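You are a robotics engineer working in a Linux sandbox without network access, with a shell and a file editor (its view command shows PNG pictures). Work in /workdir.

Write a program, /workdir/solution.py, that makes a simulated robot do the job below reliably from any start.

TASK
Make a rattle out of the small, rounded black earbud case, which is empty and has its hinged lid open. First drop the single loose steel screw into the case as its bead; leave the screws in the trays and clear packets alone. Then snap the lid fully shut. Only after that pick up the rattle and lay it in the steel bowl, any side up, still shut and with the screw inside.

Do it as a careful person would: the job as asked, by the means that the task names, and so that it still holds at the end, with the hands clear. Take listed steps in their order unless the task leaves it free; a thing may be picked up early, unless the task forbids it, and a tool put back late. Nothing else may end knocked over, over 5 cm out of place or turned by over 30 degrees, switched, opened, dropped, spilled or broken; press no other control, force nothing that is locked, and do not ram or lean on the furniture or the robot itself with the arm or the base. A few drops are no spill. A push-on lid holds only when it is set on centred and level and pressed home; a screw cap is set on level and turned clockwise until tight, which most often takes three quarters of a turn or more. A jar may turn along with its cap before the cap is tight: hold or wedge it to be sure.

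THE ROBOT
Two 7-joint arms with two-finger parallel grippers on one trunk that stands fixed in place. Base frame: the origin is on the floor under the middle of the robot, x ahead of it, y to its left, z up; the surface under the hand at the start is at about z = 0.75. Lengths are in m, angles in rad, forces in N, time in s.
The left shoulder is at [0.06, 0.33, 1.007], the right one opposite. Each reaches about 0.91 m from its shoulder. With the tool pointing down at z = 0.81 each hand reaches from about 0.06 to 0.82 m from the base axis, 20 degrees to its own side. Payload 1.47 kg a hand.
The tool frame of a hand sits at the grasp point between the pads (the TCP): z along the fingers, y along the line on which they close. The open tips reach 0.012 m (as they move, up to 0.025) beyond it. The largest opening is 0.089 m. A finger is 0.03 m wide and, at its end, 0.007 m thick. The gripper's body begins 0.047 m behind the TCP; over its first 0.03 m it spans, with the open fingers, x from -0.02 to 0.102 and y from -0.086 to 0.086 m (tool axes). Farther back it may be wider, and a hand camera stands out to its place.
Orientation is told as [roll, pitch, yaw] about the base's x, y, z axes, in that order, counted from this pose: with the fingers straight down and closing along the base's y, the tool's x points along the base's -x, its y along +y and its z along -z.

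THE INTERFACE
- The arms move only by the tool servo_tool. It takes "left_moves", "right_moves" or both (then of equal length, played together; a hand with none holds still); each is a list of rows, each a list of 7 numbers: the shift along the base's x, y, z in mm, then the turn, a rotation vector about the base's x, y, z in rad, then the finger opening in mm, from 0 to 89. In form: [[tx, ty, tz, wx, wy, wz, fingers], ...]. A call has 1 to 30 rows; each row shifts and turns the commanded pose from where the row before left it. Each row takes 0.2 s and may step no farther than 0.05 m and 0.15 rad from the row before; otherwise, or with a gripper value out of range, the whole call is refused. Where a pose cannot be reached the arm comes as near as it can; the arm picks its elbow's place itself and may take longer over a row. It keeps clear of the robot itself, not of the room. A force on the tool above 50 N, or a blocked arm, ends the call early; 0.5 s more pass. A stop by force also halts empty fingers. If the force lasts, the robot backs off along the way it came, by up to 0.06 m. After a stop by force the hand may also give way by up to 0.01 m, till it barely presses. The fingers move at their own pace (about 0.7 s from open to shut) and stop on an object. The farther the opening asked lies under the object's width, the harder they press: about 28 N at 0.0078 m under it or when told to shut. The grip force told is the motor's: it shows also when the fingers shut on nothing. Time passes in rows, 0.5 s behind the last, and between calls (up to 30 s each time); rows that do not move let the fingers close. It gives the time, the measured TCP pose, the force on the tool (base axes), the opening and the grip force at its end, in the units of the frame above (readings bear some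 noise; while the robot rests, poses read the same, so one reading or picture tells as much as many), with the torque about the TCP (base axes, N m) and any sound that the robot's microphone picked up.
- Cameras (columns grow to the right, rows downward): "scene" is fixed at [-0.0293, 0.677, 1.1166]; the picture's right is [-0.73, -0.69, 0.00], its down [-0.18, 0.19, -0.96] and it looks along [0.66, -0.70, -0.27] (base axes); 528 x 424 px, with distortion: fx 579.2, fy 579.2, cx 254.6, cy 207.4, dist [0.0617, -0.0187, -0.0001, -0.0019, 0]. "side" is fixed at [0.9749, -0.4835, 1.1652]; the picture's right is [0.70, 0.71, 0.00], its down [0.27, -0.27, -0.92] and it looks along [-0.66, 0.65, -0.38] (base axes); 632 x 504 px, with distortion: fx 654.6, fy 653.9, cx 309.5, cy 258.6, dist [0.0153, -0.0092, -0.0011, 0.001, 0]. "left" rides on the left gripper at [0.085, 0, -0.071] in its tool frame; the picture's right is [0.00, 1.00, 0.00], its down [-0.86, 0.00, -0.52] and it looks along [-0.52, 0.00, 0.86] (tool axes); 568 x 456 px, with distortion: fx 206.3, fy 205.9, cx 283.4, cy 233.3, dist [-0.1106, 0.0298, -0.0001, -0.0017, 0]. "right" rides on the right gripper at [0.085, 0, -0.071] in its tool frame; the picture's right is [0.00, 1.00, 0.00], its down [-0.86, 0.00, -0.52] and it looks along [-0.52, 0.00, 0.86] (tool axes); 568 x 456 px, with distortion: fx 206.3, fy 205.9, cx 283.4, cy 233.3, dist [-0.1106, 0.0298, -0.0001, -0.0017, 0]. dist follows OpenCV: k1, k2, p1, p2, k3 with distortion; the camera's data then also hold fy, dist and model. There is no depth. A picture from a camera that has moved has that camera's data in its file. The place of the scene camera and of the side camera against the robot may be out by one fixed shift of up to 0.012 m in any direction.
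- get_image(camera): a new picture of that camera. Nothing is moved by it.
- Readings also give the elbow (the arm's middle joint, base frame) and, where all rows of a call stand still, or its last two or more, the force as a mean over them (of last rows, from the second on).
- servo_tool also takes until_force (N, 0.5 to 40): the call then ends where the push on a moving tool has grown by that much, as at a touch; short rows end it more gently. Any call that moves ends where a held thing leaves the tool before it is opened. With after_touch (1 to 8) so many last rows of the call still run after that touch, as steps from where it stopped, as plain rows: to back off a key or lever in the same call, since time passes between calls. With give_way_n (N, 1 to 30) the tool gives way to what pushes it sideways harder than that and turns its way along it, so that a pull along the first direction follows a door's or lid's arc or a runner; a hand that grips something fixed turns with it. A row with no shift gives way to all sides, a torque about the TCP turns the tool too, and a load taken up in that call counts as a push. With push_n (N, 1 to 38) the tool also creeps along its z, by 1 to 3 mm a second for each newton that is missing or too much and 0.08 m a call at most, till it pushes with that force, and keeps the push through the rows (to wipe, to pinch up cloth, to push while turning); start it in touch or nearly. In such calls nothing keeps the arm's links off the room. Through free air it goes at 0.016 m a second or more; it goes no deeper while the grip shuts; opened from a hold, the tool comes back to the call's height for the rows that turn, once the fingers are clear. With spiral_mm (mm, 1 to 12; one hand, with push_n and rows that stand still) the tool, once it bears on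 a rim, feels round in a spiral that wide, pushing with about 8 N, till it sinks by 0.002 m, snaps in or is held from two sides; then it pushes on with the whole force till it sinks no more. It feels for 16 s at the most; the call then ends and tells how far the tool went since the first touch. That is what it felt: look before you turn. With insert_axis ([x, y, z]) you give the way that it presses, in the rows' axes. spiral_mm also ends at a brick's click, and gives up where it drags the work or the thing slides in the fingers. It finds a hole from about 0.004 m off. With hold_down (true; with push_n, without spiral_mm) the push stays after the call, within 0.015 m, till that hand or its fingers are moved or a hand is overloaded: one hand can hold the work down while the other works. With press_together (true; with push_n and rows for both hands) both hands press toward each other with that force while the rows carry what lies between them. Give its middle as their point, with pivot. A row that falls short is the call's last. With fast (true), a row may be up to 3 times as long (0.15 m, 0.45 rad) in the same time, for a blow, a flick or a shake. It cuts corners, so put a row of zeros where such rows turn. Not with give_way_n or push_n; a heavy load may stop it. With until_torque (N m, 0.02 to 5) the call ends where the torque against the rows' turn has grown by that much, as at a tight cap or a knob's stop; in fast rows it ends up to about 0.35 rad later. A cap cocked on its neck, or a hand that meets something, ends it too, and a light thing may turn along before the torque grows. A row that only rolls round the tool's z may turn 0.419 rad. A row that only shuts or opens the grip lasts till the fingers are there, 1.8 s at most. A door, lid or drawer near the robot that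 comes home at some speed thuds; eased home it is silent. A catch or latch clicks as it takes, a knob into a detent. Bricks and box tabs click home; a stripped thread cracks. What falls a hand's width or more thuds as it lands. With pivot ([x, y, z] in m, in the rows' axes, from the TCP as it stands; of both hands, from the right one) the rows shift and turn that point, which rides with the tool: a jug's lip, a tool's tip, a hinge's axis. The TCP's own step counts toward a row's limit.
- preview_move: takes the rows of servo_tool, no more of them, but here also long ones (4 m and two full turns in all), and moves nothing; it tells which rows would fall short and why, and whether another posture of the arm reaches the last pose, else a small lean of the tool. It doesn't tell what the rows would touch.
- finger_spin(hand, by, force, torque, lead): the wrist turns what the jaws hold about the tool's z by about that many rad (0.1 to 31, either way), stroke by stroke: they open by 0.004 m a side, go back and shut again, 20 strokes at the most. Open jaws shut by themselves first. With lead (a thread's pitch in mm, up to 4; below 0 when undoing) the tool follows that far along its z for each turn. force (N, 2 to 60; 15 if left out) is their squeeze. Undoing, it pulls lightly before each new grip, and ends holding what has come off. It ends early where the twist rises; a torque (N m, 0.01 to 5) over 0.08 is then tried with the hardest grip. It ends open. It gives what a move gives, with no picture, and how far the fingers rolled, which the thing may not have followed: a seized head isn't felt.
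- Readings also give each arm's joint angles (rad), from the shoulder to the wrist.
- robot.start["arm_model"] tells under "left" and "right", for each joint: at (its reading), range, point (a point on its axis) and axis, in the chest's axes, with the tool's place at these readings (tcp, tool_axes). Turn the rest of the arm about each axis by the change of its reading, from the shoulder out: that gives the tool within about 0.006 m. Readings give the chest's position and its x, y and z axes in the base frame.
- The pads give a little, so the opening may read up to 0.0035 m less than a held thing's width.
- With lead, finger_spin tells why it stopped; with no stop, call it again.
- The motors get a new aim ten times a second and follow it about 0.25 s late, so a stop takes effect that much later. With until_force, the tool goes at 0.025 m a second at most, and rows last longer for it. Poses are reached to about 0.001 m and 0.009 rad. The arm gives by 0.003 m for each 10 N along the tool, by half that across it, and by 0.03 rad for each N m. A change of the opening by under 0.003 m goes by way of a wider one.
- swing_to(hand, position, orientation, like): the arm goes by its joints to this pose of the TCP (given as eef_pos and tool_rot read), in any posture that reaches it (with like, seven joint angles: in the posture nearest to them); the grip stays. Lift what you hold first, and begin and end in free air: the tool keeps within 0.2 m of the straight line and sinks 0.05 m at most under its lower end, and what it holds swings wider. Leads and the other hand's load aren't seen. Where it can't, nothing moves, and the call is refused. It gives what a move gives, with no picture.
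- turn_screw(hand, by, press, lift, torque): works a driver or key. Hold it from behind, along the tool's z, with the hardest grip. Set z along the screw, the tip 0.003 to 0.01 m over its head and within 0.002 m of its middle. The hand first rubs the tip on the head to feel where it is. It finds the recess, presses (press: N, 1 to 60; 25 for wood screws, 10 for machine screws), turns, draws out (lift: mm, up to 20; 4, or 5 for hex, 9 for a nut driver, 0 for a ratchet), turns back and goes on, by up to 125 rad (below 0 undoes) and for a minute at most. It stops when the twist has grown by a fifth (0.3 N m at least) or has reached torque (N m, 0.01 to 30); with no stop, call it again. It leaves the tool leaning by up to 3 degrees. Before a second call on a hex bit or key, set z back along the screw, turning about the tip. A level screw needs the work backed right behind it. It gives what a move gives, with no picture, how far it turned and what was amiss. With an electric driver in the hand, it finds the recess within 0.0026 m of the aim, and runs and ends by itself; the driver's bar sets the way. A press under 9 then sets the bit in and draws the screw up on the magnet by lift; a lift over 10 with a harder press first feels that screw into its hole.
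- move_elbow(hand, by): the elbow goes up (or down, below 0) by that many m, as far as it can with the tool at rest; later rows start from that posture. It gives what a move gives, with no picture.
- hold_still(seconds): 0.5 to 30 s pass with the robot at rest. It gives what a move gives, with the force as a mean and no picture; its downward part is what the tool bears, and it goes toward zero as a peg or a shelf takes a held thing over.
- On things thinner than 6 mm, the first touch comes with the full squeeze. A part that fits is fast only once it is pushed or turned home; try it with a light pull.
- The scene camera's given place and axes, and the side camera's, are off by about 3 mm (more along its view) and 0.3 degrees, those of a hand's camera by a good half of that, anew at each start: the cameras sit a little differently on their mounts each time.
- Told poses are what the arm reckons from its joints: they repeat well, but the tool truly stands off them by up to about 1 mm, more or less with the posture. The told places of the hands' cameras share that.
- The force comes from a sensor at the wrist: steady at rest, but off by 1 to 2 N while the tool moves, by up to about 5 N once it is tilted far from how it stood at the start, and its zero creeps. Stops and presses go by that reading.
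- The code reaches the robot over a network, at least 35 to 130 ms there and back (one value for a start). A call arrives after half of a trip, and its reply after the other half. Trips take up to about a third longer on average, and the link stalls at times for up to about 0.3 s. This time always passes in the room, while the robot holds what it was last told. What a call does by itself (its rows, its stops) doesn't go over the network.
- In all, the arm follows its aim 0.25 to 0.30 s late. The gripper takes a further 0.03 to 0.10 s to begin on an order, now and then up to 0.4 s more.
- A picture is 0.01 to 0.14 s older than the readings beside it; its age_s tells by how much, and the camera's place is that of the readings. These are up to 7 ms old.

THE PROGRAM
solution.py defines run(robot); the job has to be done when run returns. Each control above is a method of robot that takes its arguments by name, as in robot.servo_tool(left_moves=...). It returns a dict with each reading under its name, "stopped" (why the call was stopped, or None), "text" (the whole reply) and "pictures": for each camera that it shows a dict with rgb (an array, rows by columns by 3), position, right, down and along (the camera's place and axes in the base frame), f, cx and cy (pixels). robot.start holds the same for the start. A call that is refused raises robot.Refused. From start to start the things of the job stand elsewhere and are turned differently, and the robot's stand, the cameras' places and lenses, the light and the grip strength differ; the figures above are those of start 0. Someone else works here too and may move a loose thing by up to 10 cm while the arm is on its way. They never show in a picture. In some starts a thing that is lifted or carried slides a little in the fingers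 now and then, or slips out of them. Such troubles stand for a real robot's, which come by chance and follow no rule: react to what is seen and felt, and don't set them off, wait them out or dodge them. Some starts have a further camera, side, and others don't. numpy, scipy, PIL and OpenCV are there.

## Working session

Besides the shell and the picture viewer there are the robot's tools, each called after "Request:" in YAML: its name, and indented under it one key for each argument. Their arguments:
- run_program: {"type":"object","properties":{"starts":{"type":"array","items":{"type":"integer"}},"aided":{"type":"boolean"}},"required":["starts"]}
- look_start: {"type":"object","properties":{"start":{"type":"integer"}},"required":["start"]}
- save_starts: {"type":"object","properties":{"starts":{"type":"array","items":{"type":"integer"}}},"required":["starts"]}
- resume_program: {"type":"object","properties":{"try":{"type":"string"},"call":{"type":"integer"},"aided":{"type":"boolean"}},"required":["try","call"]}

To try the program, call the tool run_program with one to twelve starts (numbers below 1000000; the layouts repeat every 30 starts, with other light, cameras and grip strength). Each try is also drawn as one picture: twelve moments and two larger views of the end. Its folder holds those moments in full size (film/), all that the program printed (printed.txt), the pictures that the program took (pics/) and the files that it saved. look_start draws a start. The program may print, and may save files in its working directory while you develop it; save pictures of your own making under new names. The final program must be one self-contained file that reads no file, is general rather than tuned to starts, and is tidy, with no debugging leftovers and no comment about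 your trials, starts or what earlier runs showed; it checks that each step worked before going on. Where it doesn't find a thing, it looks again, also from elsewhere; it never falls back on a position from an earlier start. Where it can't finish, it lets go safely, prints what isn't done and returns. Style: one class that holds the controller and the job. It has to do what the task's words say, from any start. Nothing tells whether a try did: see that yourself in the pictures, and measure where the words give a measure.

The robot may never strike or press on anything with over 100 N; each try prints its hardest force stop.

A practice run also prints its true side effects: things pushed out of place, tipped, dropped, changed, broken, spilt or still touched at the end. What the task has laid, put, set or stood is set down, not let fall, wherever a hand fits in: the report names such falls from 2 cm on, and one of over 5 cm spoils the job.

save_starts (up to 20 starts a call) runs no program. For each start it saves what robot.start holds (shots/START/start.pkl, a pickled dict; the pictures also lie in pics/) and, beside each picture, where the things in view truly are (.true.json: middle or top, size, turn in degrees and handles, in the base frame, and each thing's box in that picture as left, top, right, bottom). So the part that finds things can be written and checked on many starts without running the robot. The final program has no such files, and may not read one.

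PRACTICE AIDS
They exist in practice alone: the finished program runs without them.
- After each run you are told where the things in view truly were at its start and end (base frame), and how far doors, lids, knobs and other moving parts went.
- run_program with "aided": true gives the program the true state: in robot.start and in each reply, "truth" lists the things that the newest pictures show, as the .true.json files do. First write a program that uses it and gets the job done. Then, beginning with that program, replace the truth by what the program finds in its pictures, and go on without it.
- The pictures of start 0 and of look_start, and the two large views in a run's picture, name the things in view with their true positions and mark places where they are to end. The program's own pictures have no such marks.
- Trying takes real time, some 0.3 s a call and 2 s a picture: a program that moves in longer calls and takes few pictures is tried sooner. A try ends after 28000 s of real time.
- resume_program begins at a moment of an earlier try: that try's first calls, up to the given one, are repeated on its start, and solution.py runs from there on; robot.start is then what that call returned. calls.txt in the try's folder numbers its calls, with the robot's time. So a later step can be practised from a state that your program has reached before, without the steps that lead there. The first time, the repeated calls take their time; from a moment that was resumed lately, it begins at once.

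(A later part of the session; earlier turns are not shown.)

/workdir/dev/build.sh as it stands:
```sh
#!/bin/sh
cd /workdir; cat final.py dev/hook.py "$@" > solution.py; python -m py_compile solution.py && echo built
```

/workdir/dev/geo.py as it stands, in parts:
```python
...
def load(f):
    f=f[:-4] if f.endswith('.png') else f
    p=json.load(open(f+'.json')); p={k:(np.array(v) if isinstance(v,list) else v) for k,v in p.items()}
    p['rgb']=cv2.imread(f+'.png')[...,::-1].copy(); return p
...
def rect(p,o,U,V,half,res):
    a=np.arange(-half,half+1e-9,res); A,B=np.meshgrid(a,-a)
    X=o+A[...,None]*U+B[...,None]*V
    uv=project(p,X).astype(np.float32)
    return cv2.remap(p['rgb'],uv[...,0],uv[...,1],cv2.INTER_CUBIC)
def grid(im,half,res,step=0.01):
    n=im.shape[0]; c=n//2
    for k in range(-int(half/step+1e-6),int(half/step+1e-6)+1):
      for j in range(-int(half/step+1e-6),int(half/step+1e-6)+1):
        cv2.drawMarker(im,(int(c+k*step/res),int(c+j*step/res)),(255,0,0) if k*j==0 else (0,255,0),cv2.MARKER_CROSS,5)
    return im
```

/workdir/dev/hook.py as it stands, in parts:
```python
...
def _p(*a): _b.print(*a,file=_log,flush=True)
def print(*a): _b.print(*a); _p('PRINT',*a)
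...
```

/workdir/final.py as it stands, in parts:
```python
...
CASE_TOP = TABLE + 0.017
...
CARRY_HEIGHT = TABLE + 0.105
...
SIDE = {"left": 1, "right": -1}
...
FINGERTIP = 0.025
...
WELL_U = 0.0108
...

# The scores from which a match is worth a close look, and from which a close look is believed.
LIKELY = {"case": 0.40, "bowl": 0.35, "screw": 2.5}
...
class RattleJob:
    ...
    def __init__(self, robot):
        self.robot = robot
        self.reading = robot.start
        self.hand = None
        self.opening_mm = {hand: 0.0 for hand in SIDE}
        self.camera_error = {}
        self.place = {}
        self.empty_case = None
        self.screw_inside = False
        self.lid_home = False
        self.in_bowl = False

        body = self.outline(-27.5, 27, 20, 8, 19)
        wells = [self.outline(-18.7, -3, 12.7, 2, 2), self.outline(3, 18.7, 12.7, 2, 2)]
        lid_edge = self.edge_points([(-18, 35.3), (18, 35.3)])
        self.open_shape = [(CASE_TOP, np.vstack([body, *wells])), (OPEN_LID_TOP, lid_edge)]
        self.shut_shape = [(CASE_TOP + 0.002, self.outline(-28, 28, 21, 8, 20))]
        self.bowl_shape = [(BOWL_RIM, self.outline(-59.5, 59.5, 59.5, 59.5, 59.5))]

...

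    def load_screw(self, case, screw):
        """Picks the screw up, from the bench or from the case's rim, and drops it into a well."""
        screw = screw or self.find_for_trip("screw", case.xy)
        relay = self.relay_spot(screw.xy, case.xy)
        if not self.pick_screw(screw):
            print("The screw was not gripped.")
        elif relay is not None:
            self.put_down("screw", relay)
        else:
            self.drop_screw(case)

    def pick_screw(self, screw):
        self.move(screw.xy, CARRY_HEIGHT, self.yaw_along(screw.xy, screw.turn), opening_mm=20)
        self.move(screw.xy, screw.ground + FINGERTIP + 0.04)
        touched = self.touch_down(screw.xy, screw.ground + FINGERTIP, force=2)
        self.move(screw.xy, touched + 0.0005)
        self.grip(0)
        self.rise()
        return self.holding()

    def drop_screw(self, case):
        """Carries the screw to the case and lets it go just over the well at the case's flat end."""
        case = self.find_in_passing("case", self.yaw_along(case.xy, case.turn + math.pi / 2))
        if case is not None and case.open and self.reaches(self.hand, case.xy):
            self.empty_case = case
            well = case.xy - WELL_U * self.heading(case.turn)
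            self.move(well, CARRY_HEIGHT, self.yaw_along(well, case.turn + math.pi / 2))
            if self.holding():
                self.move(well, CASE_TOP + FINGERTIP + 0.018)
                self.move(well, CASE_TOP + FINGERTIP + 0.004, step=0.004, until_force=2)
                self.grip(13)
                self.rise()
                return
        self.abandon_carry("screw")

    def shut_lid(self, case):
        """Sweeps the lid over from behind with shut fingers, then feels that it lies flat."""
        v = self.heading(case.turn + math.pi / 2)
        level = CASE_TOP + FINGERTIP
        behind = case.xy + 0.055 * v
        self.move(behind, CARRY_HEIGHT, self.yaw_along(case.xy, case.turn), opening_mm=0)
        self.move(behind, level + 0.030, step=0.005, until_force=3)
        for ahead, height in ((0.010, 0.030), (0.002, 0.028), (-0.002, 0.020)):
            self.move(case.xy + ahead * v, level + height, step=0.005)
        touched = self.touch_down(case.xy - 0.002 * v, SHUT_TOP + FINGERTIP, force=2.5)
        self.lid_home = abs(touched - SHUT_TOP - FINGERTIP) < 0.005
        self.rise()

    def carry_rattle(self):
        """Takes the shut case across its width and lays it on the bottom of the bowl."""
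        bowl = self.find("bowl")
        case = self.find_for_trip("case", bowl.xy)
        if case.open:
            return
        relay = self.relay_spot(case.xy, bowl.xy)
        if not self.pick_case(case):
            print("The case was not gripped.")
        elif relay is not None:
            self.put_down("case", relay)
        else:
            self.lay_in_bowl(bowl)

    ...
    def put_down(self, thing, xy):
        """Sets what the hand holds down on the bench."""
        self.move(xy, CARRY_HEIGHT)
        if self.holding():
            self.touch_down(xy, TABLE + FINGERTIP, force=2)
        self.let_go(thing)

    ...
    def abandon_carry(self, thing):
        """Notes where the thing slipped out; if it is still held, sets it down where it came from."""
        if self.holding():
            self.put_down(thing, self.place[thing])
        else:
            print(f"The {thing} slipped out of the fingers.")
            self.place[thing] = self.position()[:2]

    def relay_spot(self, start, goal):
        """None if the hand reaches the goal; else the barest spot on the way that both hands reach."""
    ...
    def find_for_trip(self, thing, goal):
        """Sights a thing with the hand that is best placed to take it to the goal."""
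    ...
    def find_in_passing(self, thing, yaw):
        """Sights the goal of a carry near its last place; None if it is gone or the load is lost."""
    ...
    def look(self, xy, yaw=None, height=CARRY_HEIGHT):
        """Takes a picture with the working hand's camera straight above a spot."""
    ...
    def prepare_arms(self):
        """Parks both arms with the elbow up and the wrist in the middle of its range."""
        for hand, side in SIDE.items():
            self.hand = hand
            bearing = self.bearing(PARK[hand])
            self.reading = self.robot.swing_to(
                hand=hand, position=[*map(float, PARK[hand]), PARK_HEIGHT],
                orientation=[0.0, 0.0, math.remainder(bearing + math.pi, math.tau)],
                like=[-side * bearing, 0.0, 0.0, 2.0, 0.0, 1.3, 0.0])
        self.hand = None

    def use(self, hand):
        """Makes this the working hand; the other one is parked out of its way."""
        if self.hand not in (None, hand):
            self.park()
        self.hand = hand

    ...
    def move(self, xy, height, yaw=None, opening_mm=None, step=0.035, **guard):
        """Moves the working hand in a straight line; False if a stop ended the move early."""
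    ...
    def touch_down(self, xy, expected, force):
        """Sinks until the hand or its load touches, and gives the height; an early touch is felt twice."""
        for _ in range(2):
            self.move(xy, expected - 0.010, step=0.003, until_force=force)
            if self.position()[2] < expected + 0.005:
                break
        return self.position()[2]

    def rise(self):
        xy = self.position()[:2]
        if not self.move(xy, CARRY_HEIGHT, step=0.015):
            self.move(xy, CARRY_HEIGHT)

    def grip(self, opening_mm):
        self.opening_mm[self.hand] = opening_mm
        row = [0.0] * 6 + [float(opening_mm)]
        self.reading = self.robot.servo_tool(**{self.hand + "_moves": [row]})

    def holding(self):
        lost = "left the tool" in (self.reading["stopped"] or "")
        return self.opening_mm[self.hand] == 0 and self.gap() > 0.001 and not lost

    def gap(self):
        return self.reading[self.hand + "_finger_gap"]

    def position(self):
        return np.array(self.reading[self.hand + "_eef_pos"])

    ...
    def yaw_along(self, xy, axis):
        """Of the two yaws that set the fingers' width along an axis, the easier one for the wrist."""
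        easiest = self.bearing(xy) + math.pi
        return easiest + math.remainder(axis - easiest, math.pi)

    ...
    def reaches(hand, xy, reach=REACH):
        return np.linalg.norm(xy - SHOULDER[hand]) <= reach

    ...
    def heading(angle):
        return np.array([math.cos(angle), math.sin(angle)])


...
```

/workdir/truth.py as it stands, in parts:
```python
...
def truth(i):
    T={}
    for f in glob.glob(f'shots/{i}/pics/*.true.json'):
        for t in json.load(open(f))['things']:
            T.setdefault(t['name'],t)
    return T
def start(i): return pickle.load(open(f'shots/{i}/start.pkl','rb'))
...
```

View /workdir/start0/pics/000_side.png

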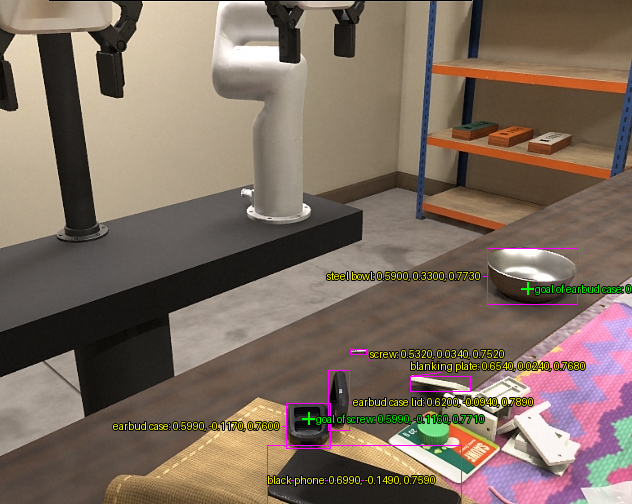

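```bash
cd /workdir && ls runs/008_start27 runs/008_start27/pics | head -80; cat runs/008_start27/log.txt | cut -c1-230 | sed -n 20,75p; cat dev/geo.py; cat truth.py
```

```text
runs/008_start27:
calls.txt
film
film.png
log.pkl
log.txt
pics
printed.txt
solution.py

runs/008_start27/pics:
000_left.json
000_left.png
000_right.json
000_right.png
000_scene.json
000_scene.png
000_side.json
000_side.png
005_left.json
005_left.png
008_left.json
008_left.png
013_right.json
013_right.png
015_right.json
015_right.png
018_right.json
018_right.png
020_right.json
020_right.png
023_right.json
023_right.png
033_right.json
033_right.png
041_right.json
041_right.png
053_right.json
053_right.png
055_right.json
055_right.png
057_right.json
057_right.png
066_right.json
066_right.png
076_right.json
076_right.png
11 24.1 r survey>look>move [0.3915, -0.1849, 0.9306] [-0.004, 0.004, -2.732] F [-0.2, -0.2, -0.1] gap 0.0 J [0.1, -0.3, 0.3, 2.5, 0.1, 1.0, -0.1] 
12 PIC survey>look
   GUESS case [] [0.549, -0.067, 0.76]
   GUESS bowl [] [0.449, 0.124, 0.773]
   GUESS screw [] [0.587, 0.026, 0.752]
13 28.1 r find>examine>look>move [0.4746, -0.1114, 0.8554] [0.007, -0.002, -2.651] F [-0.4, -0.2, 0.2] gap 0.0 J [0.1, 0.2, 0.4, 2.2, -0.1, 0.8, 0.1] 
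14 PIC find>examine>look
   SIGHT case [ 0.5475 -0.0687] 318 score 0.83 True ERR [-1.5 -1.7] 0
15 32.9 r examine>calibrate>look>move [0.5277, 0.0154, 0.8553] [-0.004, 0.002, 1.798] F [0.0, -0.1, 0.2] gap 0.0 J [0.5, 0.5, 0.1, 1.7, -0.1, 0.9, 2.0] 
16 PIC find>examine>calibrate>look
   SIGHT case [ 0.5485 -0.0645] 318 score 0.83 True ERR [-0.5  2.5] 0
   SIGHT case [ 0.5495 -0.067 ] 318 score 0.84 True ERR [0.5 0. ] 0
   ONCASE None [0.587, 0.026, 0.752] {'right': np.complex128(0.0026976375269557075+0.0005339572653779907j)}
17 37.4 r find>examine>look>move [0.5159, -0.0238, 0.855] [-0.005, -0.002, -2.547] F [0.1, -0.1, -0.4] gap 0.0 J [0.1, 0.4, 0.5, 1.9, -0.2, 0.9, 0.2] 
18 PIC find_for_trip>find>examine>look
   SIGHT screw [0.586  0.0255] 5 score 12.88  ERR [-1.  -0.5] 2
19 39.1 r load_screw>pick_screw>move [0.5857, 0.026, 0.8547] [0.007, -0.002, -3.056] F [-0.1, -0.2, 0.2] gap 0.0199 J [0.3, 0.7, 0.3, 1.4, -0.3, 1.1, 0.7] 
20 40.1 r load_screw>pick_screw>move [0.5858, 0.0255, 0.8155] [0.0, 0.002, -3.056] F [0.0, -0.2, 0.2] gap 0.0199 J [0.3, 0.7, 0.3, 1.5, -0.3, 1.0, 0.7] 
21 43.8 r load_screw>pick_screw>touch_down>move [0.5858, 0.0251, 0.7744] [0.0, 0.004, -3.054] F [0.3, 0.0, 0.7] gap 0.0199 J [0.4, 0.8, 0.3, 1.5, -0.3, 0.9, 0.7] ['stopped in row 16 (right hand): the force on the tool changed by a
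22 44.6 r load_screw>pick_screw>move [0.5861, 0.0254, 0.7744] [-0.004, -0.005, -3.056] F [0.1, -0.4, 0.2] gap 0.0199 J [0.4, 0.8, 0.3, 1.5, -0.3, 0.9, 0.7] 
23 45.8 r load_screw>pick_screw>grip [0.5865, 0.0257, 0.7754] [-0.004, -0.004, -3.056] F [-0.2, -0.6, 1.6] gap 0.0053 J [0.4, 0.8, 0.3, 1.5, -0.3, 0.9, 0.7] 
24 47.6 r load_screw>pick_screw>rise>move [0.5861, 0.0255, 0.8542] [0.002, 0.0, -3.054] F [-0.1, -0.1, 0.0] gap 0.0053 J [0.4, 0.7, 0.3, 1.4, -0.2, 1.1, 0.6] 
25 49.6 r drop_screw>find_in_passing>look>move [0.4924, -0.13, 0.8551] [-0.002, 0.0, -2.311] F [-0.1, -0.3, 0.1] gap 0.0053 J [-0.0, 0.2, 0.5, 2.2, -0.1, 0.8, -0.3] 
26 PIC load_screw>drop_screw>find_in_passing>look
   SIGHT case [ 0.5495 -0.0665] 317 score 0.83 True ERR [0.5 0.5] -1
27 51.2 r load_screw>drop_screw>move [0.5419, -0.0583, 0.8548] [0.005, 0.0, -2.319] F [0.2, -0.2, 0.5] gap 0.0053 J [0.1, 0.4, 0.5, 1.8, -0.3, 0.9, -0.1] 
28 52.2 r load_screw>drop_screw>move [0.5424, -0.0598, 0.811] [-0.003, -0.002, -2.321] F [0.1, -0.5, 0.1] gap 0.0053 J [0.1, 0.5, 0.4, 1.9, -0.3, 0.8, -0.1] 
29 53.6 r load_screw>drop_screw>move [0.5413, -0.0594, 0.7949] [-0.003, -0.003, -2.32] F [-0.2, -0.1, 0.3] gap 0.0053 J [0.1, 0.5, 0.4, 1.9, -0.3, 0.8, -0.1] 
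30 54.6 r load_screw>drop_screw>grip [0.5412, -0.0595, 0.795] [-0.003, -0.003, -2.32] F [-0.2, -0.1, 0.3] gap 0.0129 J [0.1, 0.5, 0.4, 1.9, -0.3, 0.8, -0.1] 
31 56.0 r load_screw>drop_screw>rise>move [0.541, -0.0594, 0.8551] [0.002, 0.009, -2.321] F [-0.2, -0.3, 0.2] gap 0.0129 J [0.1, 0.4, 0.5, 1.9, -0.2, 0.9, -0.1] 
32 57.4 r find>examine>look>move [0.4743, -0.1067, 0.8549] [0.002, 0.0, -2.644] F [0.1, -0.3, 0.1] gap 0.0129 J [0.1, 0.2, 0.5, 2.2, -0.1, 0.8, 0.1] 
33 PIC find>examine>look
   SIGHT case [ 0.5495 -0.067 ] 318 score 0.82 True ERR [0.5 0. ] 0
   ONCASE namespace(xy=array([ 0.54243447, -0.06349109]), turn=7.145804631918301, ground=0.767, inside=True) [0.542, -0.064, 0.761] {'right': np.complex128(0.0026976375269557075+0.0005339572653779907j)}
34 60.4 r shut_lid>move [0.5865, -0.0254, 0.8548] [0.0, -0.002, 2.407] F [0.2, -0.2, 0.1] gap 0.0 J [0.3, 0.6, 0.3, 1.6, -0.2, 1.0, 1.4] 
35 62.5 r shut_lid>move [0.5866, -0.0258, 0.8221] [0.0, -0.002, 2.41] F [-0.1, -0.2, 0.2] gap 0.0 J [0.3, 0.6, 0.2, 1.6, -0.2, 0.9, 1.4] 
36 65.1 r shut_lid>move [0.5567, -0.0597, 0.8221] [-0.002, -0.002, 2.41] F [0.0, -0.2, -0.1] gap 0.0 J [0.3, 0.5, 0.2, 1.8, -0.2, 0.8, 1.3] 
37 66.1 r shut_lid>move [0.5507, -0.0659, 0.8203] [-0.002, -0.002, 2.409] F [-0.2, -0.1, 0.1] gap 0.0 J [0.3, 0.5, 0.2, 1.9, -0.2, 0.8, 1.3] 
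38 67.1 r shut_lid>move [0.5485, -0.0689, 0.8124] [-0.002, -0.002, 2.41] F [0.0, -0.1, 0.0] gap 0.0 J [0.3, 0.5, 0.2, 1.9, -0.2, 0.8, 1.3] 
39 68.9 r shut_lid>touch_down>move [0.5484, -0.0684, 0.8021] [0.007, 0.002, 2.41] F [0.0, -0.7, 1.6] gap 0.0 J [0.3, 0.5, 0.2, 1.9, -0.2, 0.8, 1.3] ['heard: click', 'stopped in row 6 (right hand): the force on the tool changed by 
40 70.3 r shut_lid>rise>move [0.5476, -0.0684, 0.8544] [-0.005, 0.007, 2.411] F [-0.3, -0.2, 0.1] gap 0.0 J [0.3, 0.4, 0.2, 1.9, -0.1, 0.9, 1.3] 
41 72.9 r find>examine>look>move [0.4749, -0.1075, 0.8557] [0.002, -0.005, -2.651] F [0.0, -0.4, 0.2] gap 0.0 J [0.1, 0.2, 0.4, 2.2, -0.1, 0.8, 0.1] 
42 PIC find>examine>look
   SIGHT case [ 0.5508 -0.067 ] 320 score 0.89 False ERR [ 0.7 -1. ] 1
43 75.2 r find>examine>look>move [0.3957, 0.0592, 0.8551] [0.0, -0.001, -2.284] F [0.0, -0.4, 0.1] gap 0.0 J [0.3, 0.3, 0.6, 2.0, -0.2, 0.9, 0.2] 
44 PIC carry_rattle>find>examine>look
   SIGHT bowl [0.449 0.124] 0 score 0.63  ERR [-0.  0.] 51
45 77.1 r find>examine>look>move [0.4753, -0.1075, 0.8549] [-0.004, 0.005, -2.646] F [0.1, -0.3, 0.0] gap 0.0 J [0.1, 0.2, 0.4, 2.2, -0.1, 0.8, 0.1] 
46 PIC find_for_trip>find>examine>look
   SIGHT case [ 0.5508 -0.067 ] 319 score 0.88 False ERR [ 0.7 -1. ] 0
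47 80.2 r carry_rattle>pick_case>move [0.5498, -0.0653, 0.8548] [0.007, -0.005, 2.421] F [-0.1, -0.5, -0.1] gap 0.0661 J [0.3, 0.4, 0.3, 1.8, -0.1, 0.9, 1.3] 
48 81.2 r carry_rattle>pick_case>move [0.5481, -0.0655, 0.8144] [-0.002, 0.005, 2.423] F [0.0, -0.2, -0.1] gap 0.0661 J [0.3, 0.5, 0.2, 1.9, -0.2, 0.8, 1.3] 
49 83.4 r carry_rattle>pick_case>move [0.5496, -0.0657, 0.7788] [0.002, -0.003, 2.422] F [0.1, -0.2, 0.2] gap 0.0661 J [0.3, 0.6, 0.2, 1.9, -0.2, 0.7, 1.3] 
50 84.6 r carry_rattle>pick_case>grip [0.5493, -0.0657, 0.7785] [0.002, -0.003, 2.422] F [-0.2, -0.5, 0.6] gap 0.042 J [0.3, 0.6, 0.2, 1.9, -0.2, 0.7, 1.3] 
51 86.4 r carry_rattle>pick_case>rise>move [0.549, -0.0658, 0.8554] [-0.002, -0.002, 2.422] F [-0.3, -0.1, -0.5] gap 0.042 J [0.3, 0.4, 0.2, 1.8, -0.1, 0.9, 1.3] 
52 91.4 r lay_in_bowl>find_in_passing>look>move [0.4898, 0.0494, 0.8555] [0.004, 0.002, -1.082] F [0.2, -0.4, -0.5] gap 0.042 J [0.1, 0.6, 0.8, 1.7, -0.5, 1.0, -1.0] 
import json,cv2,numpy as np
def load(f):
    f=f[:-4] if f.endswith('.png') else f
    p=json.load(open(f+'.json')); p={k:(np.array(v) if isinstance(v,list) else v) for k,v in p.items()}
    p['rgb']=cv2.imread(f+'.png')[...,::-1].copy(); return p
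def project(p,X):
    d=np.asarray(X,float)-p['position']
    z=d@p['along']; x=d@p['right']/z; y=d@p['down']/z
    k1,k2,p1,p2,k3=p['dist']; r2=x*x+y*y; g=1+r2*(k1+r2*(k2+r2*k3))
    return np.stack([p['cx']+p['f']*(x*g+2*p1*x*y+p2*(r2+2*x*x)),p['cy']+p['fy']*(y*g+p1*(r2+2*y*y)+2*p2*x*y)],-1)
def rect(p,o,U,V,half,res):
    a=np.arange(-half,half+1e-9,res); A,B=np.meshgrid(a,-a)
    X=o+A[...,None]*U+B[...,None]*V
    uv=project(p,X).astype(np.float32)
    return cv2.remap(p['rgb'],uv[...,0],uv[...,1],cv2.INTER_CUBIC)
def grid(im,half,res,step=0.01):
    n=im.shape[0]; c=n//2
    for k in range(-int(half/step+1e-6),int(half/step+1e-6)+1):
      for j in range(-int(half/step+1e-6),int(half/step+1e-6)+1):
        cv2.drawMarker(im,(int(c+k*step/res),int(c+j*step/res)),(255,0,0) if k*j==0 else (0,255,0),cv2.MARKER_CROSS,5)
    return im
import json,glob,pickle
def truth(i):
    T={}
    for f in glob.glob(f'shots/{i}/pics/*.true.json'):
        for t in json.load(open(f))['things']:
            T.setdefault(t['name'],t)
    return T
def start(i): return pickle.load(open(f'shots/{i}/start.pkl','rb'))
if __name__=='__main__':
  for i in range(30):
    T=truth(i); s=start(i)
    print(i, list(s['pictures']), s['left_eef_pos'], s['right_eef_pos'], s['left_tool_rot'], s['right_tool_rot'])
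    for n,t in T.items():
        print('   ',n,{k:v for k,v in t.items() if k not in('name','box','moves','shut_open')})
```

```bash
cd /workdir && cat > dev/clear.py <<'EOF'
import sys; sys.path.insert(0,'/workdir')
from truth import truth
import numpy as np, math
def H(a): return np.array([math.cos(a),math.sin(a)])
def rectdist(P,c,a,hx,hy):
    d=P-c; x=abs(d@H(a))-hx; y=abs(d@H(a+math.pi/2))-hy
    return (np.hypot(np.maximum(x,0),np.maximum(y,0))+np.minimum(np.maximum(x,y),0)).min()
for i in range(30):
    T=truth(i); s=T['screw']; c=T['earbud case']; b=T['steel bowl']
    sc=np.array(s['centre'][:2]); a=math.radians(s['yaw']); cc=np.array(c['centre'][:2]); ca=math.radians(c['yaw'])
    lid=np.array([cc+u*H(ca)+v*H(ca+math.pi/2) for u in np.linspace(-.02,.02,9) for v in (.028,.038)])
    body=np.array([cc+u*H(ca)+v*H(ca+math.pi/2) for u in np.linspace(-.028,.028,9) for v in (-.021,.021,.032)])
    rim=np.array([np.array(b['centre'][:2])+.062*H(t) for t in np.linspace(0,6.28,90)])
    print(i,'screw',np.round(sc,3),s['yaw'],s['size'],'| end: lid %.0f body %.0f rim %.0f'%(1000*rectdist(lid,sc,a,.044,.02),1000*rectdist(body,sc,a,.028,.015),1000*rectdist(rim,sc,a,.029,.02)),
      '| across: lid %.0f body %.0f rim %.0f'%(1000*rectdist(lid,sc,a,.02,.040),1000*rectdist(body,sc,a,.015,.024),1000*rectdist(rim,sc,a,.02,.025)))
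EOF
python dev/clear.py
```

```text
0 screw [0.532 0.034] 43.0 [0.018, 0.006, 0.005] | end: lid 113 body 110 rim 204 | across: lid 93 body 102 rim 209
1 screw [0.35 0.04] -75.0 [0.018, 0.006, 0.005] | end: lid 127 body 123 rim 60 | across: lid 126 body 129 rim 65
2 screw [0.379 0.029] 18.0 [0.018, 0.006, 0.005] | end: lid 165 body 169 rim 119 | across: lid 163 body 169 rim 122
3 screw [0.58  0.004] 98.0 [0.018, 0.006, 0.005] | end: lid -5 body 12 rim 113 | across: lid 6 body 13 rim 118
4 screw [0.442 0.001] -125.0 [0.018, 0.006, 0.005] | end: lid 119 body 113 rim 59 | across: lid 99 body 106 rim 63
5 screw [0.35  0.082] -8.0 [0.018, 0.006, 0.005] | end: lid 217 body 225 rim 67 | across: lid 220 body 227 rim 66
6 screw [ 0.394 -0.306] 65.0 [0.018, 0.006, 0.005] | end: lid 187 body 155 rim 346 | across: lid 204 body 165 rim 355
7 screw [0.465 0.048] 177.0 [0.018, 0.006, 0.005] | end: lid 101 body 106 rim 160 | across: lid 87 body 100 rim 155
8 screw [ 0.418 -0.042] 180.0 [0.018, 0.006, 0.005] | end: lid 79 body 86 rim 149 | across: lid 82 body 89 rim 145
9 screw [ 0.441 -0.189] -10.0 [0.018, 0.006, 0.005] | end: lid 113 body 77 rim 383 | across: lid 110 body 77 rim 379
10 screw [ 0.46  -0.059] -151.0 [0.018, 0.006, 0.005] | end: lid 62 body 61 rim 52 | across: lid 42 body 52 rim 53
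11 screw [0.405 0.152] 158.0 [0.018, 0.006, 0.005] | end: lid 227 body 237 rim 38 | across: lid 237 body 243 rim 37
12 screw [0.386 0.097] -168.0 [0.018, 0.006, 0.005] | end: lid 205 body 210 rim 80 | across: lid 200 body 209 rim 84
13 screw [ 0.331 -0.21 ] 168.0 [0.018, 0.006, 0.005] | end: lid 142 body 110 rim 189 | across: lid 150 body 117 rim 184
14 screw [ 0.37  -0.014] -167.0 [0.018, 0.006, 0.005] | end: lid 86 body 76 rim 330 | across: lid 106 body 80 rim 329
15 screw [0.381 0.053] 46.0 [0.018, 0.006, 0.005] | end: lid 232 body 229 rim 100 | across: lid 212 body 220 rim 108
16 screw [ 0.614 -0.022] -7.0 [0.018, 0.006, 0.005] | end: lid 34 body 39 rim 124 | across: lid 14 body 30 rim 119
17 screw [0.383 0.22 ] 52.0 [0.018, 0.006, 0.005] | end: lid 273 body 274 rim 30 | across: lid 258 body 269 rim 39
18 screw [ 0.41  -0.134] 30.0 [0.018, 0.006, 0.005] | end: lid 106 body 75 rim 301 | across: lid 129 body 86 rim 304
19 screw [0.416 0.08 ] -42.0 [0.018, 0.006, 0.005] | end: lid 133 body 141 rim 87 | across: lid 157 body 154 rim 84
20 screw [0.574 0.039] 132.0 [0.018, 0.006, 0.005] | end: lid 71 body 85 rim 103 | across: lid 89 body 93 rim 110
21 screw [ 0.391 -0.136] 41.0 [0.018, 0.006, 0.005] | end: lid 76 body 45 rim 340 | across: lid 99 body 55 rim 343
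22 screw [0.561 0.021] 179.0 [0.018, 0.006, 0.005] | end: lid 76 body 81 rim 213 | across: lid 63 body 75 rim 210
23 screw [0.364 0.206] 84.0 [0.018, 0.006, 0.005] | end: lid 227 body 236 rim 60 | across: lid 234 body 241 rim 56
24 screw [0.409 0.035] -110.0 [0.018, 0.006, 0.005] | end: lid 114 body 116 rim 167 | across: lid 105 body 114 rim 175
25 screw [0.4   0.044] -52.0 [0.018, 0.006, 0.005] | end: lid 152 body 160 rim 118 | across: lid 173 body 172 rim 119
26 screw [ 0.54  -0.033] 125.0 [0.018, 0.006, 0.005] | end: lid 33 body 41 rim 232 | across: lid 55 body 53 rim 234
27 screw [0.587 0.026] 3.0 [0.018, 0.006, 0.005] | end: lid 30 body 36 rim 72 | across: lid 14 body 35 rim 76
28 screw [0.522 0.189] 36.0 [0.018, 0.006, 0.005] | end: lid 223 body 235 rim 21 | across: lid 221 body 237 rim 19
29 screw [0.467 0.059] -114.0 [0.018, 0.006, 0.005] | end: lid 142 body 155 rim 10 | across: lid 151 body 161 rim 19
```

```bash
cd /workdir && cp final.py dev/final_v1.py && cat > dev/x4.py <<'EOF'
class _X(_Dev):
    def run(s):
        s.prepare_arms(); s.use('right'); T=s.robot.T
        c=np.array(T['earbud case']['centre'][:2]); s.look(c); a=math.radians(T['earbud case']['yaw'])
        u,v=s.heading(a),s.heading(a+math.pi/2)
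        _p('T0',T['earbud case'],T['earbud case lid'])
        for dv in (0,0.002,0.003,0.004,0.005,0.006,0.008):
            w=c-WELL_U*u+dv*v
            s.move(w,CARRY_HEIGHT,s.yaw_along(w,a),opening_mm=23)
            s.move(w,CASE_TOP+FINGERTIP+0.018)
            s.move(w,CASE_TOP+FINGERTIP+0.004,step=0.004,until_force=2)
            s.reading=s.robot.hold_still(seconds=0.6)
            s.robot.get_image(camera='scene')
            _p('RES',dv,np.round(1000*(s.position()[:2]-c)@v,1),s.reading['right_wrist_force'],{k:T['earbud case'][k] for k in ('centre','yaw')},T['earbud case lid'])
            s.rise()
_JOB=_X
EOF
dev/build.sh dev/x4.py
```

```text
built
```

Request:
run_program:
  starts: [3]
  aided: true

```text
start 3: the program ran to its end; ended at 54 s after 46 calls; force stops 0; side effects: none; picture: runs/012_start3/film.png
truly, at the start (base frame, m): screw middle [0.58, 0.004, 0.752], turned 98.0 degrees; earbud case middle [0.549, -0.067, 0.76], turned -42.0 degrees; earbud case lid middle [0.57, -0.044, 0.789], turned to 100.0 degrees (shut 0.0, open 100.0); steel bowl middle [0.439, 0.16, 0.773], turned -106.0 degrees; blanking plate middle [0.604, 0.074, 0.768], turned 180.0 degrees; blanking plate middle [0.668, 0.085, 0.782], turned -97.0 degrees; blanking plate middle [0.653, 0.077, 0.766], turned 37.0 degrees; blanking plate middle [0.656, 0.05, 0.765], turned -180.0 degrees; green bottle cap middle [0.641, 0.012, 0.762], turned -90.0 degrees; black phone middle [0.649, -0.099, 0.759], turned -71.0 degrees; blanking plate middle [0.692, 0.089, 0.764], turned -97.0 degrees; jute sacking middle [0.674, -0.294, 0.76], its own corners [[0.472, -0.065, 0.753], [0.569, -0.596, 0.752], [0.899, -0.536, 0.754], [0.796, -0.027,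 0.754]], 70% lying open; fennel sachet middle [0.655, 0.011, 0.754], its own corners [[0.614, 0.046, 0.754], [0.614, -0.024, 0.754], [0.695, -0.024, 0.754], [0.695, 0.046, 0.754]], 100% lying open; blanking plate middle [0.726, 0.061, 0.774], turned 152.0 degrees; socket insert middle [0.721, 0.072, 0.76], turned 7.0 degrees; small oil bottle middle [0.753, -0.054, 0.765], turned 111.0 degrees
truly, at the end (base frame, m): screw middle [0.58, 0.004, 0.752], turned 98.0 degrees; earbud case middle [0.549, -0.059, 0.761], turned -55.0 degrees; earbud case lid middle [0.575, -0.042, 0.789], turned to 100.0 degrees (shut 0.0, open 100.0); steel bowl middle [0.439, 0.16, 0.773], turned -106.0 degrees; green bottle cap middle [0.641, 0.012, 0.762], turned -90.0 degrees; black phone middle [0.649, -0.099, 0.759], turned -71.0 degrees; fennel sachet middle [0.655, 0.011, 0.754], its own corners [[0.614, 0.046, 0.754], [0.614, -0.024, 0.754], [0.695, -0.024, 0.754], [0.695, 0.046, 0.754]], 100% lying open; blanking plate middle [0.604, 0.074, 0.768], turned 180.0 degrees; blanking plate middle [0.656, 0.05, 0.765], turned -180.0 degrees; blanking plate middle [0.653, 0.077, 0.766], turned 37.0 degrees; blanking plate middle [0.668, 0.085, 0.782], turned -97.0 degrees; small oil bottle middle [0.753, -0.054, 0.765], turned 111.0 degrees; blanking plate middle [0.692, 0.089, 0.764], turned -97.0 degrees; blanking plate middle [0.726, 0.061, 0.774], turned 152.0 degrees; socket insert middle [0.721, 0.072, 0.76], turned 7.0 degrees; oil bottle cap middle [0.774, -0.045, 0.766], turned 111.0 degrees
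truly, parts that move: earbud case lid turns from 0 (shut) to 100 (open) degrees: 100 at the start, 100 to 100 on the way, 100 at the end
```

```bash
cd /workdir && grep -E "^(RES|T0)" runs/012_start3/log.txt | cut -c1-330; ls runs/012_start3/pics
```

```text
T0 {'name': 'earbud case', 'centre': [0.549, -0.067, 0.76], 'size': [0.056, 0.042, 0.015], 'yaw': -42.0, 'tilt': 2, 'foot_top_z': [0.752, 0.769]} {'name': 'earbud case lid', 'centre': [0.57, -0.044, 0.789], 'handles': [[0.572, -0.044, 0.809]], 'moves': 'turns', 'axis': [-0.74, 0.67, 0.03], 'pivot': [0.563, -0.051, 0.768], 'now':
RES 0 0.6 [0.0, 0.0, 0.5] {'centre': [0.55, -0.065, 0.761], 'yaw': -44.0} {'name': 'earbud case lid', 'centre': [0.572, -0.044, 0.789], 'handles': [[0.573, -0.044, 0.809]], 'moves': 'turns', 'axis': [-0.72, 0.7, 0.03], 'pivot': [0.564, -0.051, 0.768], 'now': 100.0, 'shut_open': [0.0, 100.0]}
RES 0.002 1.5 [-0.1, -0.1, 0.5] {'centre': [0.55, -0.065, 0.761], 'yaw': -45.0} {'name': 'earbud case lid', 'centre': [0.573, -0.043, 0.789], 'handles': [[0.574, -0.043, 0.809]], 'moves': 'turns', 'axis': [-0.7, 0.71, 0.04], 'pivot': [0.565, -0.05, 0.768], 'now': 100.0, 'shut_open': [0.0, 100.0]}
RES 0.003 3.5 [-0.1, -0.3, 0.3] {'centre': [0.55, -0.063, 0.761], 'yaw': -46.0} {'name': 'earbud case lid', 'centre': [0.573, -0.042, 0.789], 'handles': [[0.574, -0.042, 0.809]], 'moves': 'turns', 'axis': [-0.69, 0.72, 0.03], 'pivot': [0.565, -0.049, 0.768], 'now': 100.0, 'shut_open': [0.0, 100.0]}
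RES 0.004 3.2 [0.3, -0.2, 0.4] {'centre': [0.55, -0.063, 0.76], 'yaw': -47.0} {'name': 'earbud case lid', 'centre': [0.573, -0.042, 0.789], 'handles': [[0.574, -0.042, 0.809]], 'moves': 'turns', 'axis': [-0.69, 0.73, 0.03], 'pivot': [0.565, -0.049, 0.768], 'now': 100.0, 'shut_open': [0.0, 100.0]}
RES 0.005 5.5 [0.1, -0.2, 0.3] {'centre': [0.548, -0.061, 0.761], 'yaw': -54.0} {'name': 'earbud case lid', 'centre': [0.574, -0.043, 0.788], 'handles': [[0.575, -0.043, 0.809]], 'moves': 'turns', 'axis': [-0.59, 0.81, 0.03], 'pivot': [0.565, -0.048, 0.768], 'now': 100.0, 'shut_open': [0.0, 100.0]}
RES 0.006 6.0 [-0.1, 0.1, 0.3] {'centre': [0.548, -0.06, 0.761], 'yaw': -55.0} {'name': 'earbud case lid', 'centre': [0.574, -0.043, 0.789], 'handles': [[0.576, -0.043, 0.809]], 'moves': 'turns', 'axis': [-0.57, 0.82, 0.04], 'pivot': [0.566, -0.048, 0.768], 'now': 100.0, 'shut_open': [0.0, 100.0]}
RES 0.008 8.1 [0.1, -0.1, 0.1] {'centre': [0.55, -0.059, 0.761], 'yaw': -55.0} {'name': 'earbud case lid', 'centre': [0.576, -0.042, 0.789], 'handles': [[0.577, -0.042, 0.809]], 'moves': 'turns', 'axis': [-0.57, 0.82, 0.04], 'pivot': [0.567, -0.047, 0.768], 'now': 100.0, 'shut_open': [0.0, 100.0]}
000_left.json
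000_left.png
000_right.json
000_right.png
000_scene.json
000_scene.png
000_side.json
000_side.png
005_right.json
005_right.png
011_scene.json
011_scene.png
018_scene.json
018_scene.png
025_scene.json
025_scene.png
032_scene.json
032_scene.png
039_scene.json
039_scene.png
046_scene.json
046_scene.png
053_scene.json
053_scene.png
```

```bash
cd /workdir && cat > dev/v1.py <<'EOF'
import sys; sys.path.insert(0,'/workdir/dev')
from geo import *
import math
a=math.radians(-42); u=np.array([math.cos(a),math.sin(a),0]); v=np.array([-math.sin(a),math.cos(a),0]); z=np.array([0,0,1.])
p=load('runs/012_start3/pics/011_scene'); print(p['position'],p['along'])
o=np.array([0.549,-0.067,0.80])-0.0108*u
im=rect(p,o,-v,z,0.06,0.00015); im=np.uint8(255*(im/255.)**0.55); im=grid(np.ascontiguousarray(im),0.06,0.00015)
cv2.imwrite('dev/o.png',im[...,::-1])
EOF
python dev/v1.py
```

```text
[0.9948 0.079  1.2974] [-0.8035 -0.1088 -0.5853]
```

View /workdir/dev/o.png

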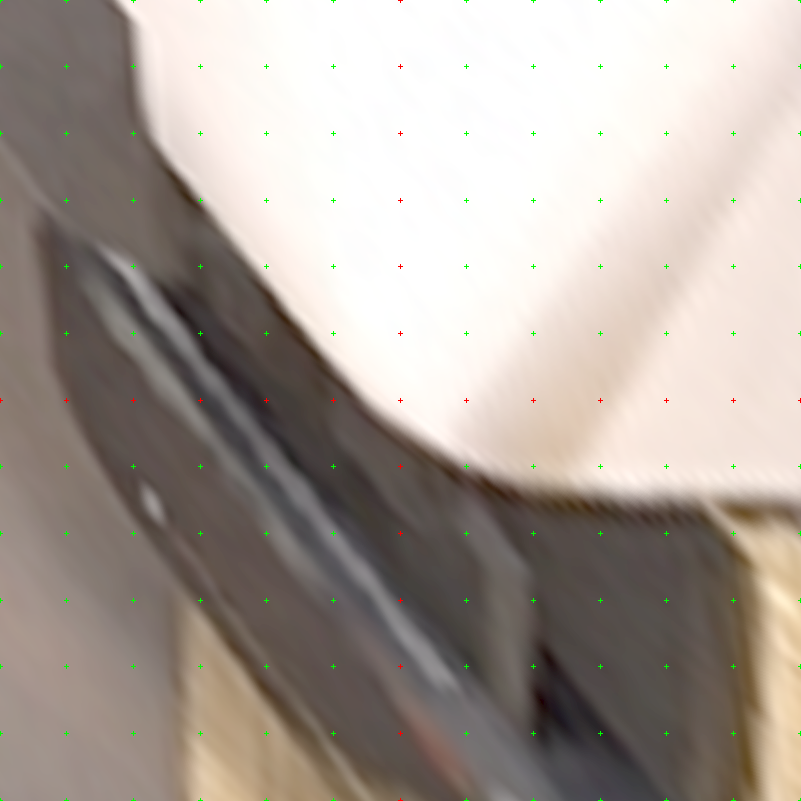

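```bash
cd /workdir && cat > dev/x4.py <<'EOF'
class _X(_Dev):
    def run(s):
        s.prepare_arms(); s.use('right'); T=s.robot.T
        s.look(np.array(T['earbud case']['centre'][:2]))
        for h in (0.020,0.016,0.012,0.008,0.004):
            c=np.array(T['earbud case']['centre'][:2]); a=math.radians(T['earbud case']['yaw'])
            u,v=s.heading(a),s.heading(a+math.pi/2)
            w=c-WELL_U*u-0.004*v
            s.move(w,CARRY_HEIGHT,s.yaw_along(w,a),opening_mm=22)
            s.move(w,CASE_TOP+FINGERTIP+h,step=0.01)
            for k in range(12):
                w=w+0.0015*v
                s.move(w,CASE_TOP+FINGERTIP+h)
                c2=np.array(T['earbud case']['centre'][:2]); a2=math.radians(T['earbud case']['yaw'])
                moved=(c2-c)@v-0.02*(a2-a)
                if moved>0.0017: break
            _p('RES',h,'tcp v',np.round(1000*(s.position()[:2]-c)@v,1),'moved %.1f'%(moved*1000),T['earbud case']['tilt'],math.degrees(a2))
            s.rise()
_JOB=_X
EOF
dev/build.sh dev/x4.py
```

```text
built
```

Request:
run_program:
  starts: [4]
  aided: true

```text
start 4: the program ran to its end; ended at 52 s after 42 calls; force stops 0; side effects: none; picture: runs/013_start4/film.png
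truly, at the start (base frame, m): screw middle [0.442, 0.001, 0.752], turned -125.0 degrees; earbud case middle [0.549, -0.117, 0.76], turned -42.0 degrees; earbud case lid middle [0.57, -0.094, 0.789], turned to 100.0 degrees (shut 0.0, open 100.0); steel bowl middle [0.431, 0.157, 0.773], turned 179.0 degrees; blanking plate middle [0.604, 0.024, 0.768], turned 180.0 degrees; blanking plate middle [0.668, 0.035, 0.782], turned -97.0 degrees; blanking plate middle [0.653, 0.027, 0.766], turned 37.0 degrees; blanking plate middle [0.656, 0.0, 0.765], turned -180.0 degrees; green bottle cap middle [0.641, -0.038, 0.762], turned -90.0 degrees; blanking plate middle [0.692, 0.039, 0.764], turned -97.0 degrees; fennel sachet middle [0.655, -0.039, 0.754], its own corners [[0.614, -0.004, 0.754], [0.614, -0.074, 0.754], [0.695, -0.074, 0.754], [0.695, -0.004, 0.754]], 100% lying open; blanking plate middle [0.726, 0.011, 0.774], turned 152.0 degrees; socket insert middle [0.721, 0.022, 0.76], turned 7.0 degrees; black phone middle [0.649, -0.149, 0.759], turned -71.0 degrees; piano switch rocker middle [0.779, 0.223, 0.771], turned to 0.0 degrees (shut 0.0, open 10.0); jute sacking middle [0.674, -0.344, 0.76], its own corners [[0.472, -0.115, 0.753], [0.569, -0.646, 0.752], [0.899, -0.586, 0.754], [0.796, -0.077, 0.754]], 70% lying open
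truly, at the end (base frame, m): screw middle [0.442, 0.001, 0.752], turned -125.0 degrees; earbud case middle [0.548, -0.106, 0.761], turned -61.0 degrees; earbud case lid middle [0.576, -0.092, 0.789], turned to 100.0 degrees (shut 0.0, open 100.0); steel bowl middle [0.431, 0.157, 0.773], turned 179.0 degrees; green bottle cap middle [0.641, -0.038, 0.762], turned -90.0 degrees; black phone middle [0.649, -0.149, 0.759], turned -71.0 degrees; fennel sachet middle [0.655, -0.039, 0.754], its own corners [[0.614, -0.004, 0.754], [0.614, -0.074, 0.754], [0.695, -0.074, 0.754], [0.695, -0.004, 0.754]], 100% lying open; blanking plate middle [0.604, 0.024, 0.768], turned 180.0 degrees; blanking plate middle [0.656, 0.0, 0.765], turned -180.0 degrees; blanking plate middle [0.653, 0.027, 0.766], turned 37.0 degrees; blanking plate middle [0.668, 0.035, 0.782], turned -97.0 degrees; blanking plate middle [0.692, 0.039, 0.764], turned -97.0 degrees; small oil bottle middle [0.753, -0.104, 0.765], turned 111.0 degrees; blanking plate middle [0.726, 0.011, 0.774], turned 152.0 degrees; socket insert middle [0.721, 0.022, 0.76], turned 7.0 degrees; oil bottle cap middle [0.774, -0.095, 0.766], turned 111.0 degrees
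truly, parts that move: earbud case lid turns from 0 (shut) to 100 (open) degrees: 100 at the start, 100 to 100 on the way, 100 at the end; piano switch rocker turns from 0 (shut) to 10 (open) degrees: 0 at the start, 0 to 0 on the way, 0 at the end
```

```bash
cd /workdir && grep -E "^(RES|T0)" runs/013_start4/log.txt | cut -c1-330
```

```text
RES 0.02 tcp v 4.9 moved 2.5 2 -41.0
RES 0.016 tcp v 3.3 moved 2.6 2 -44.0
RES 0.012 tcp v 1.6 moved 1.8 2 -46.0
RES 0.008 tcp v 1.9 moved 2.4 2 -53.0
RES 0.004 tcp v 2.8 moved 4.2 2 -61.0
```

```bash
cd /workdir && python - <<'EOF'
s=open('final.py').read()
def rep(a,b):
    global s
    assert s.count(a)==1,(s.count(a),a)
    s=s.replace(a,b)
rep('''# The scores from which''','''# The two holds on the screw: the turn of the fingers' width against it, and the openings in mm with
# which they come, hold and let go. By its ends it is held more surely, but the hand needs more room.
BY_ENDS = SimpleNamespace(turn=math.pi / 2, wide=27, tight=15, loose=21.5)
BY_SIDES = SimpleNamespace(turn=0.0, wide=20, tight=0, loose=13)

# The scores from which''')
a=s.index('    def load_screw(self'); b=s.index('    def shut_lid(self')
s=s[:a]+'''    def load_screw(self, case, screw):
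        """Picks the screw up, from the bench or from the case's rim, and drops it into a well."""
        screw = screw or self.find_for_trip("screw", case.xy)
        relay = self.relay_spot(screw.xy, case.xy)
        hold = self.hold_for(screw, case)
        if not self.pick_screw(screw, hold):
            print("The screw did not come up with the fingers.")
        elif relay is not None:
            self.put_down("screw", relay)
        else:
            self.drop_screw(case, hold)

    def hold_for(self, screw, case):
        """The hold by the ends, unless the other one keeps the knuckles better off the lid and the bowl."""
        obstacles = [(case.xy + 0.030 * self.heading(case.turn + math.pi / 2), 0.025)]
        if "bowl" in self.place:
            obstacles.append((self.place["bowl"], 0.055))

        def room(hold):
            knuckle = 0.030 * self.heading(screw.turn + hold.turn + math.pi / 2)
            return min(np.linalg.norm(screw.xy + side * knuckle - xy) - radius
                       for side in (-1, 1) for xy, radius in obstacles)

        return BY_ENDS if room(BY_ENDS) > min(0.012, room(BY_SIDES)) else BY_SIDES

    def pick_screw(self, screw, hold):
        self.move(screw.xy, CARRY_HEIGHT, self.yaw_along(screw.xy, screw.turn + hold.turn), hold.wide)
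        self.move(screw.xy, screw.ground + FINGERTIP + 0.04)
        touched = self.touch_down(screw.xy, screw.ground + FINGERTIP, force=2)
        self.move(screw.xy, touched - 0.0015)
        self.grip(hold.tight)
        self.rise()
        return self.holding()

    def drop_screw(self, case, hold):
        """Lets the screw go just over the well at the case's flat end, a little off from the lid."""
        turn = math.pi / 2 + hold.turn
        case = self.find_in_passing("case", self.yaw_along(case.xy, case.turn + turn))
        if case is not None and case.open and self.reaches(self.hand, case.xy):
            self.empty_case = case
            well = case.xy - WELL_U * self.heading(case.turn) - 0.0025 * self.heading(case.turn + math.pi / 2)
            self.move(well, CARRY_HEIGHT, self.yaw_along(well, case.turn + turn))
            if self.holding():
                self.move(well, CASE_TOP + FINGERTIP + 0.020)
                self.move(well, CASE_TOP + FINGERTIP + 0.006, step=0.004, until_force=2)
                self.grip(hold.loose)
                self.rise()
                return
        self.abandon_carry("screw")

'''+s[b:]
rep('''            print("The case was not gripped.")''','''            print("The case did not come up with the fingers.")''')
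rep('''        return self.opening_mm[self.hand] == 0 and self.gap() > 0.001 and not lost''','''        return self.gap() * 1000 > self.opening_mm[self.hand] + 1 and not lost''')
rep('''        self.opening_mm = {hand: 0.0 for hand in SIDE}''','''        self.opening_mm = {hand: robot.start[hand + "_finger_gap"] * 1000 for hand in SIDE}''')
rep('''0.0, 1.3, 0.0])
''','''0.0, 1.3, 0.0])
            self.grip(0)
''')
open('final.py','w').write(s)
EOF
cat > dev/x5.py <<'EOF'
class _X(_Dev):
    def hold_for(s,screw,case):
        h=super().hold_for(screw,case); _p('PRINT hold',h.wide); return h
    def screw_on_case(s,case):
        f=super().screw_on_case(case); T=s.robot.T
        if f is not None:
            c=T['earbud case']; a=math.radians(c['yaw']); d=np.array(T['screw']['centre'][:2])-c['centre'][:2]
            _p('PRINT in u%.0f v%.0f z%.3f y%.0f'%(1000*d@s.heading(a),1000*d@s.heading(a+math.pi/2),T['screw']['centre'][2],c['yaw']))
        return f
_JOB=_X
EOF
dev/build.sh dev/x5.py
```

```text
built
```

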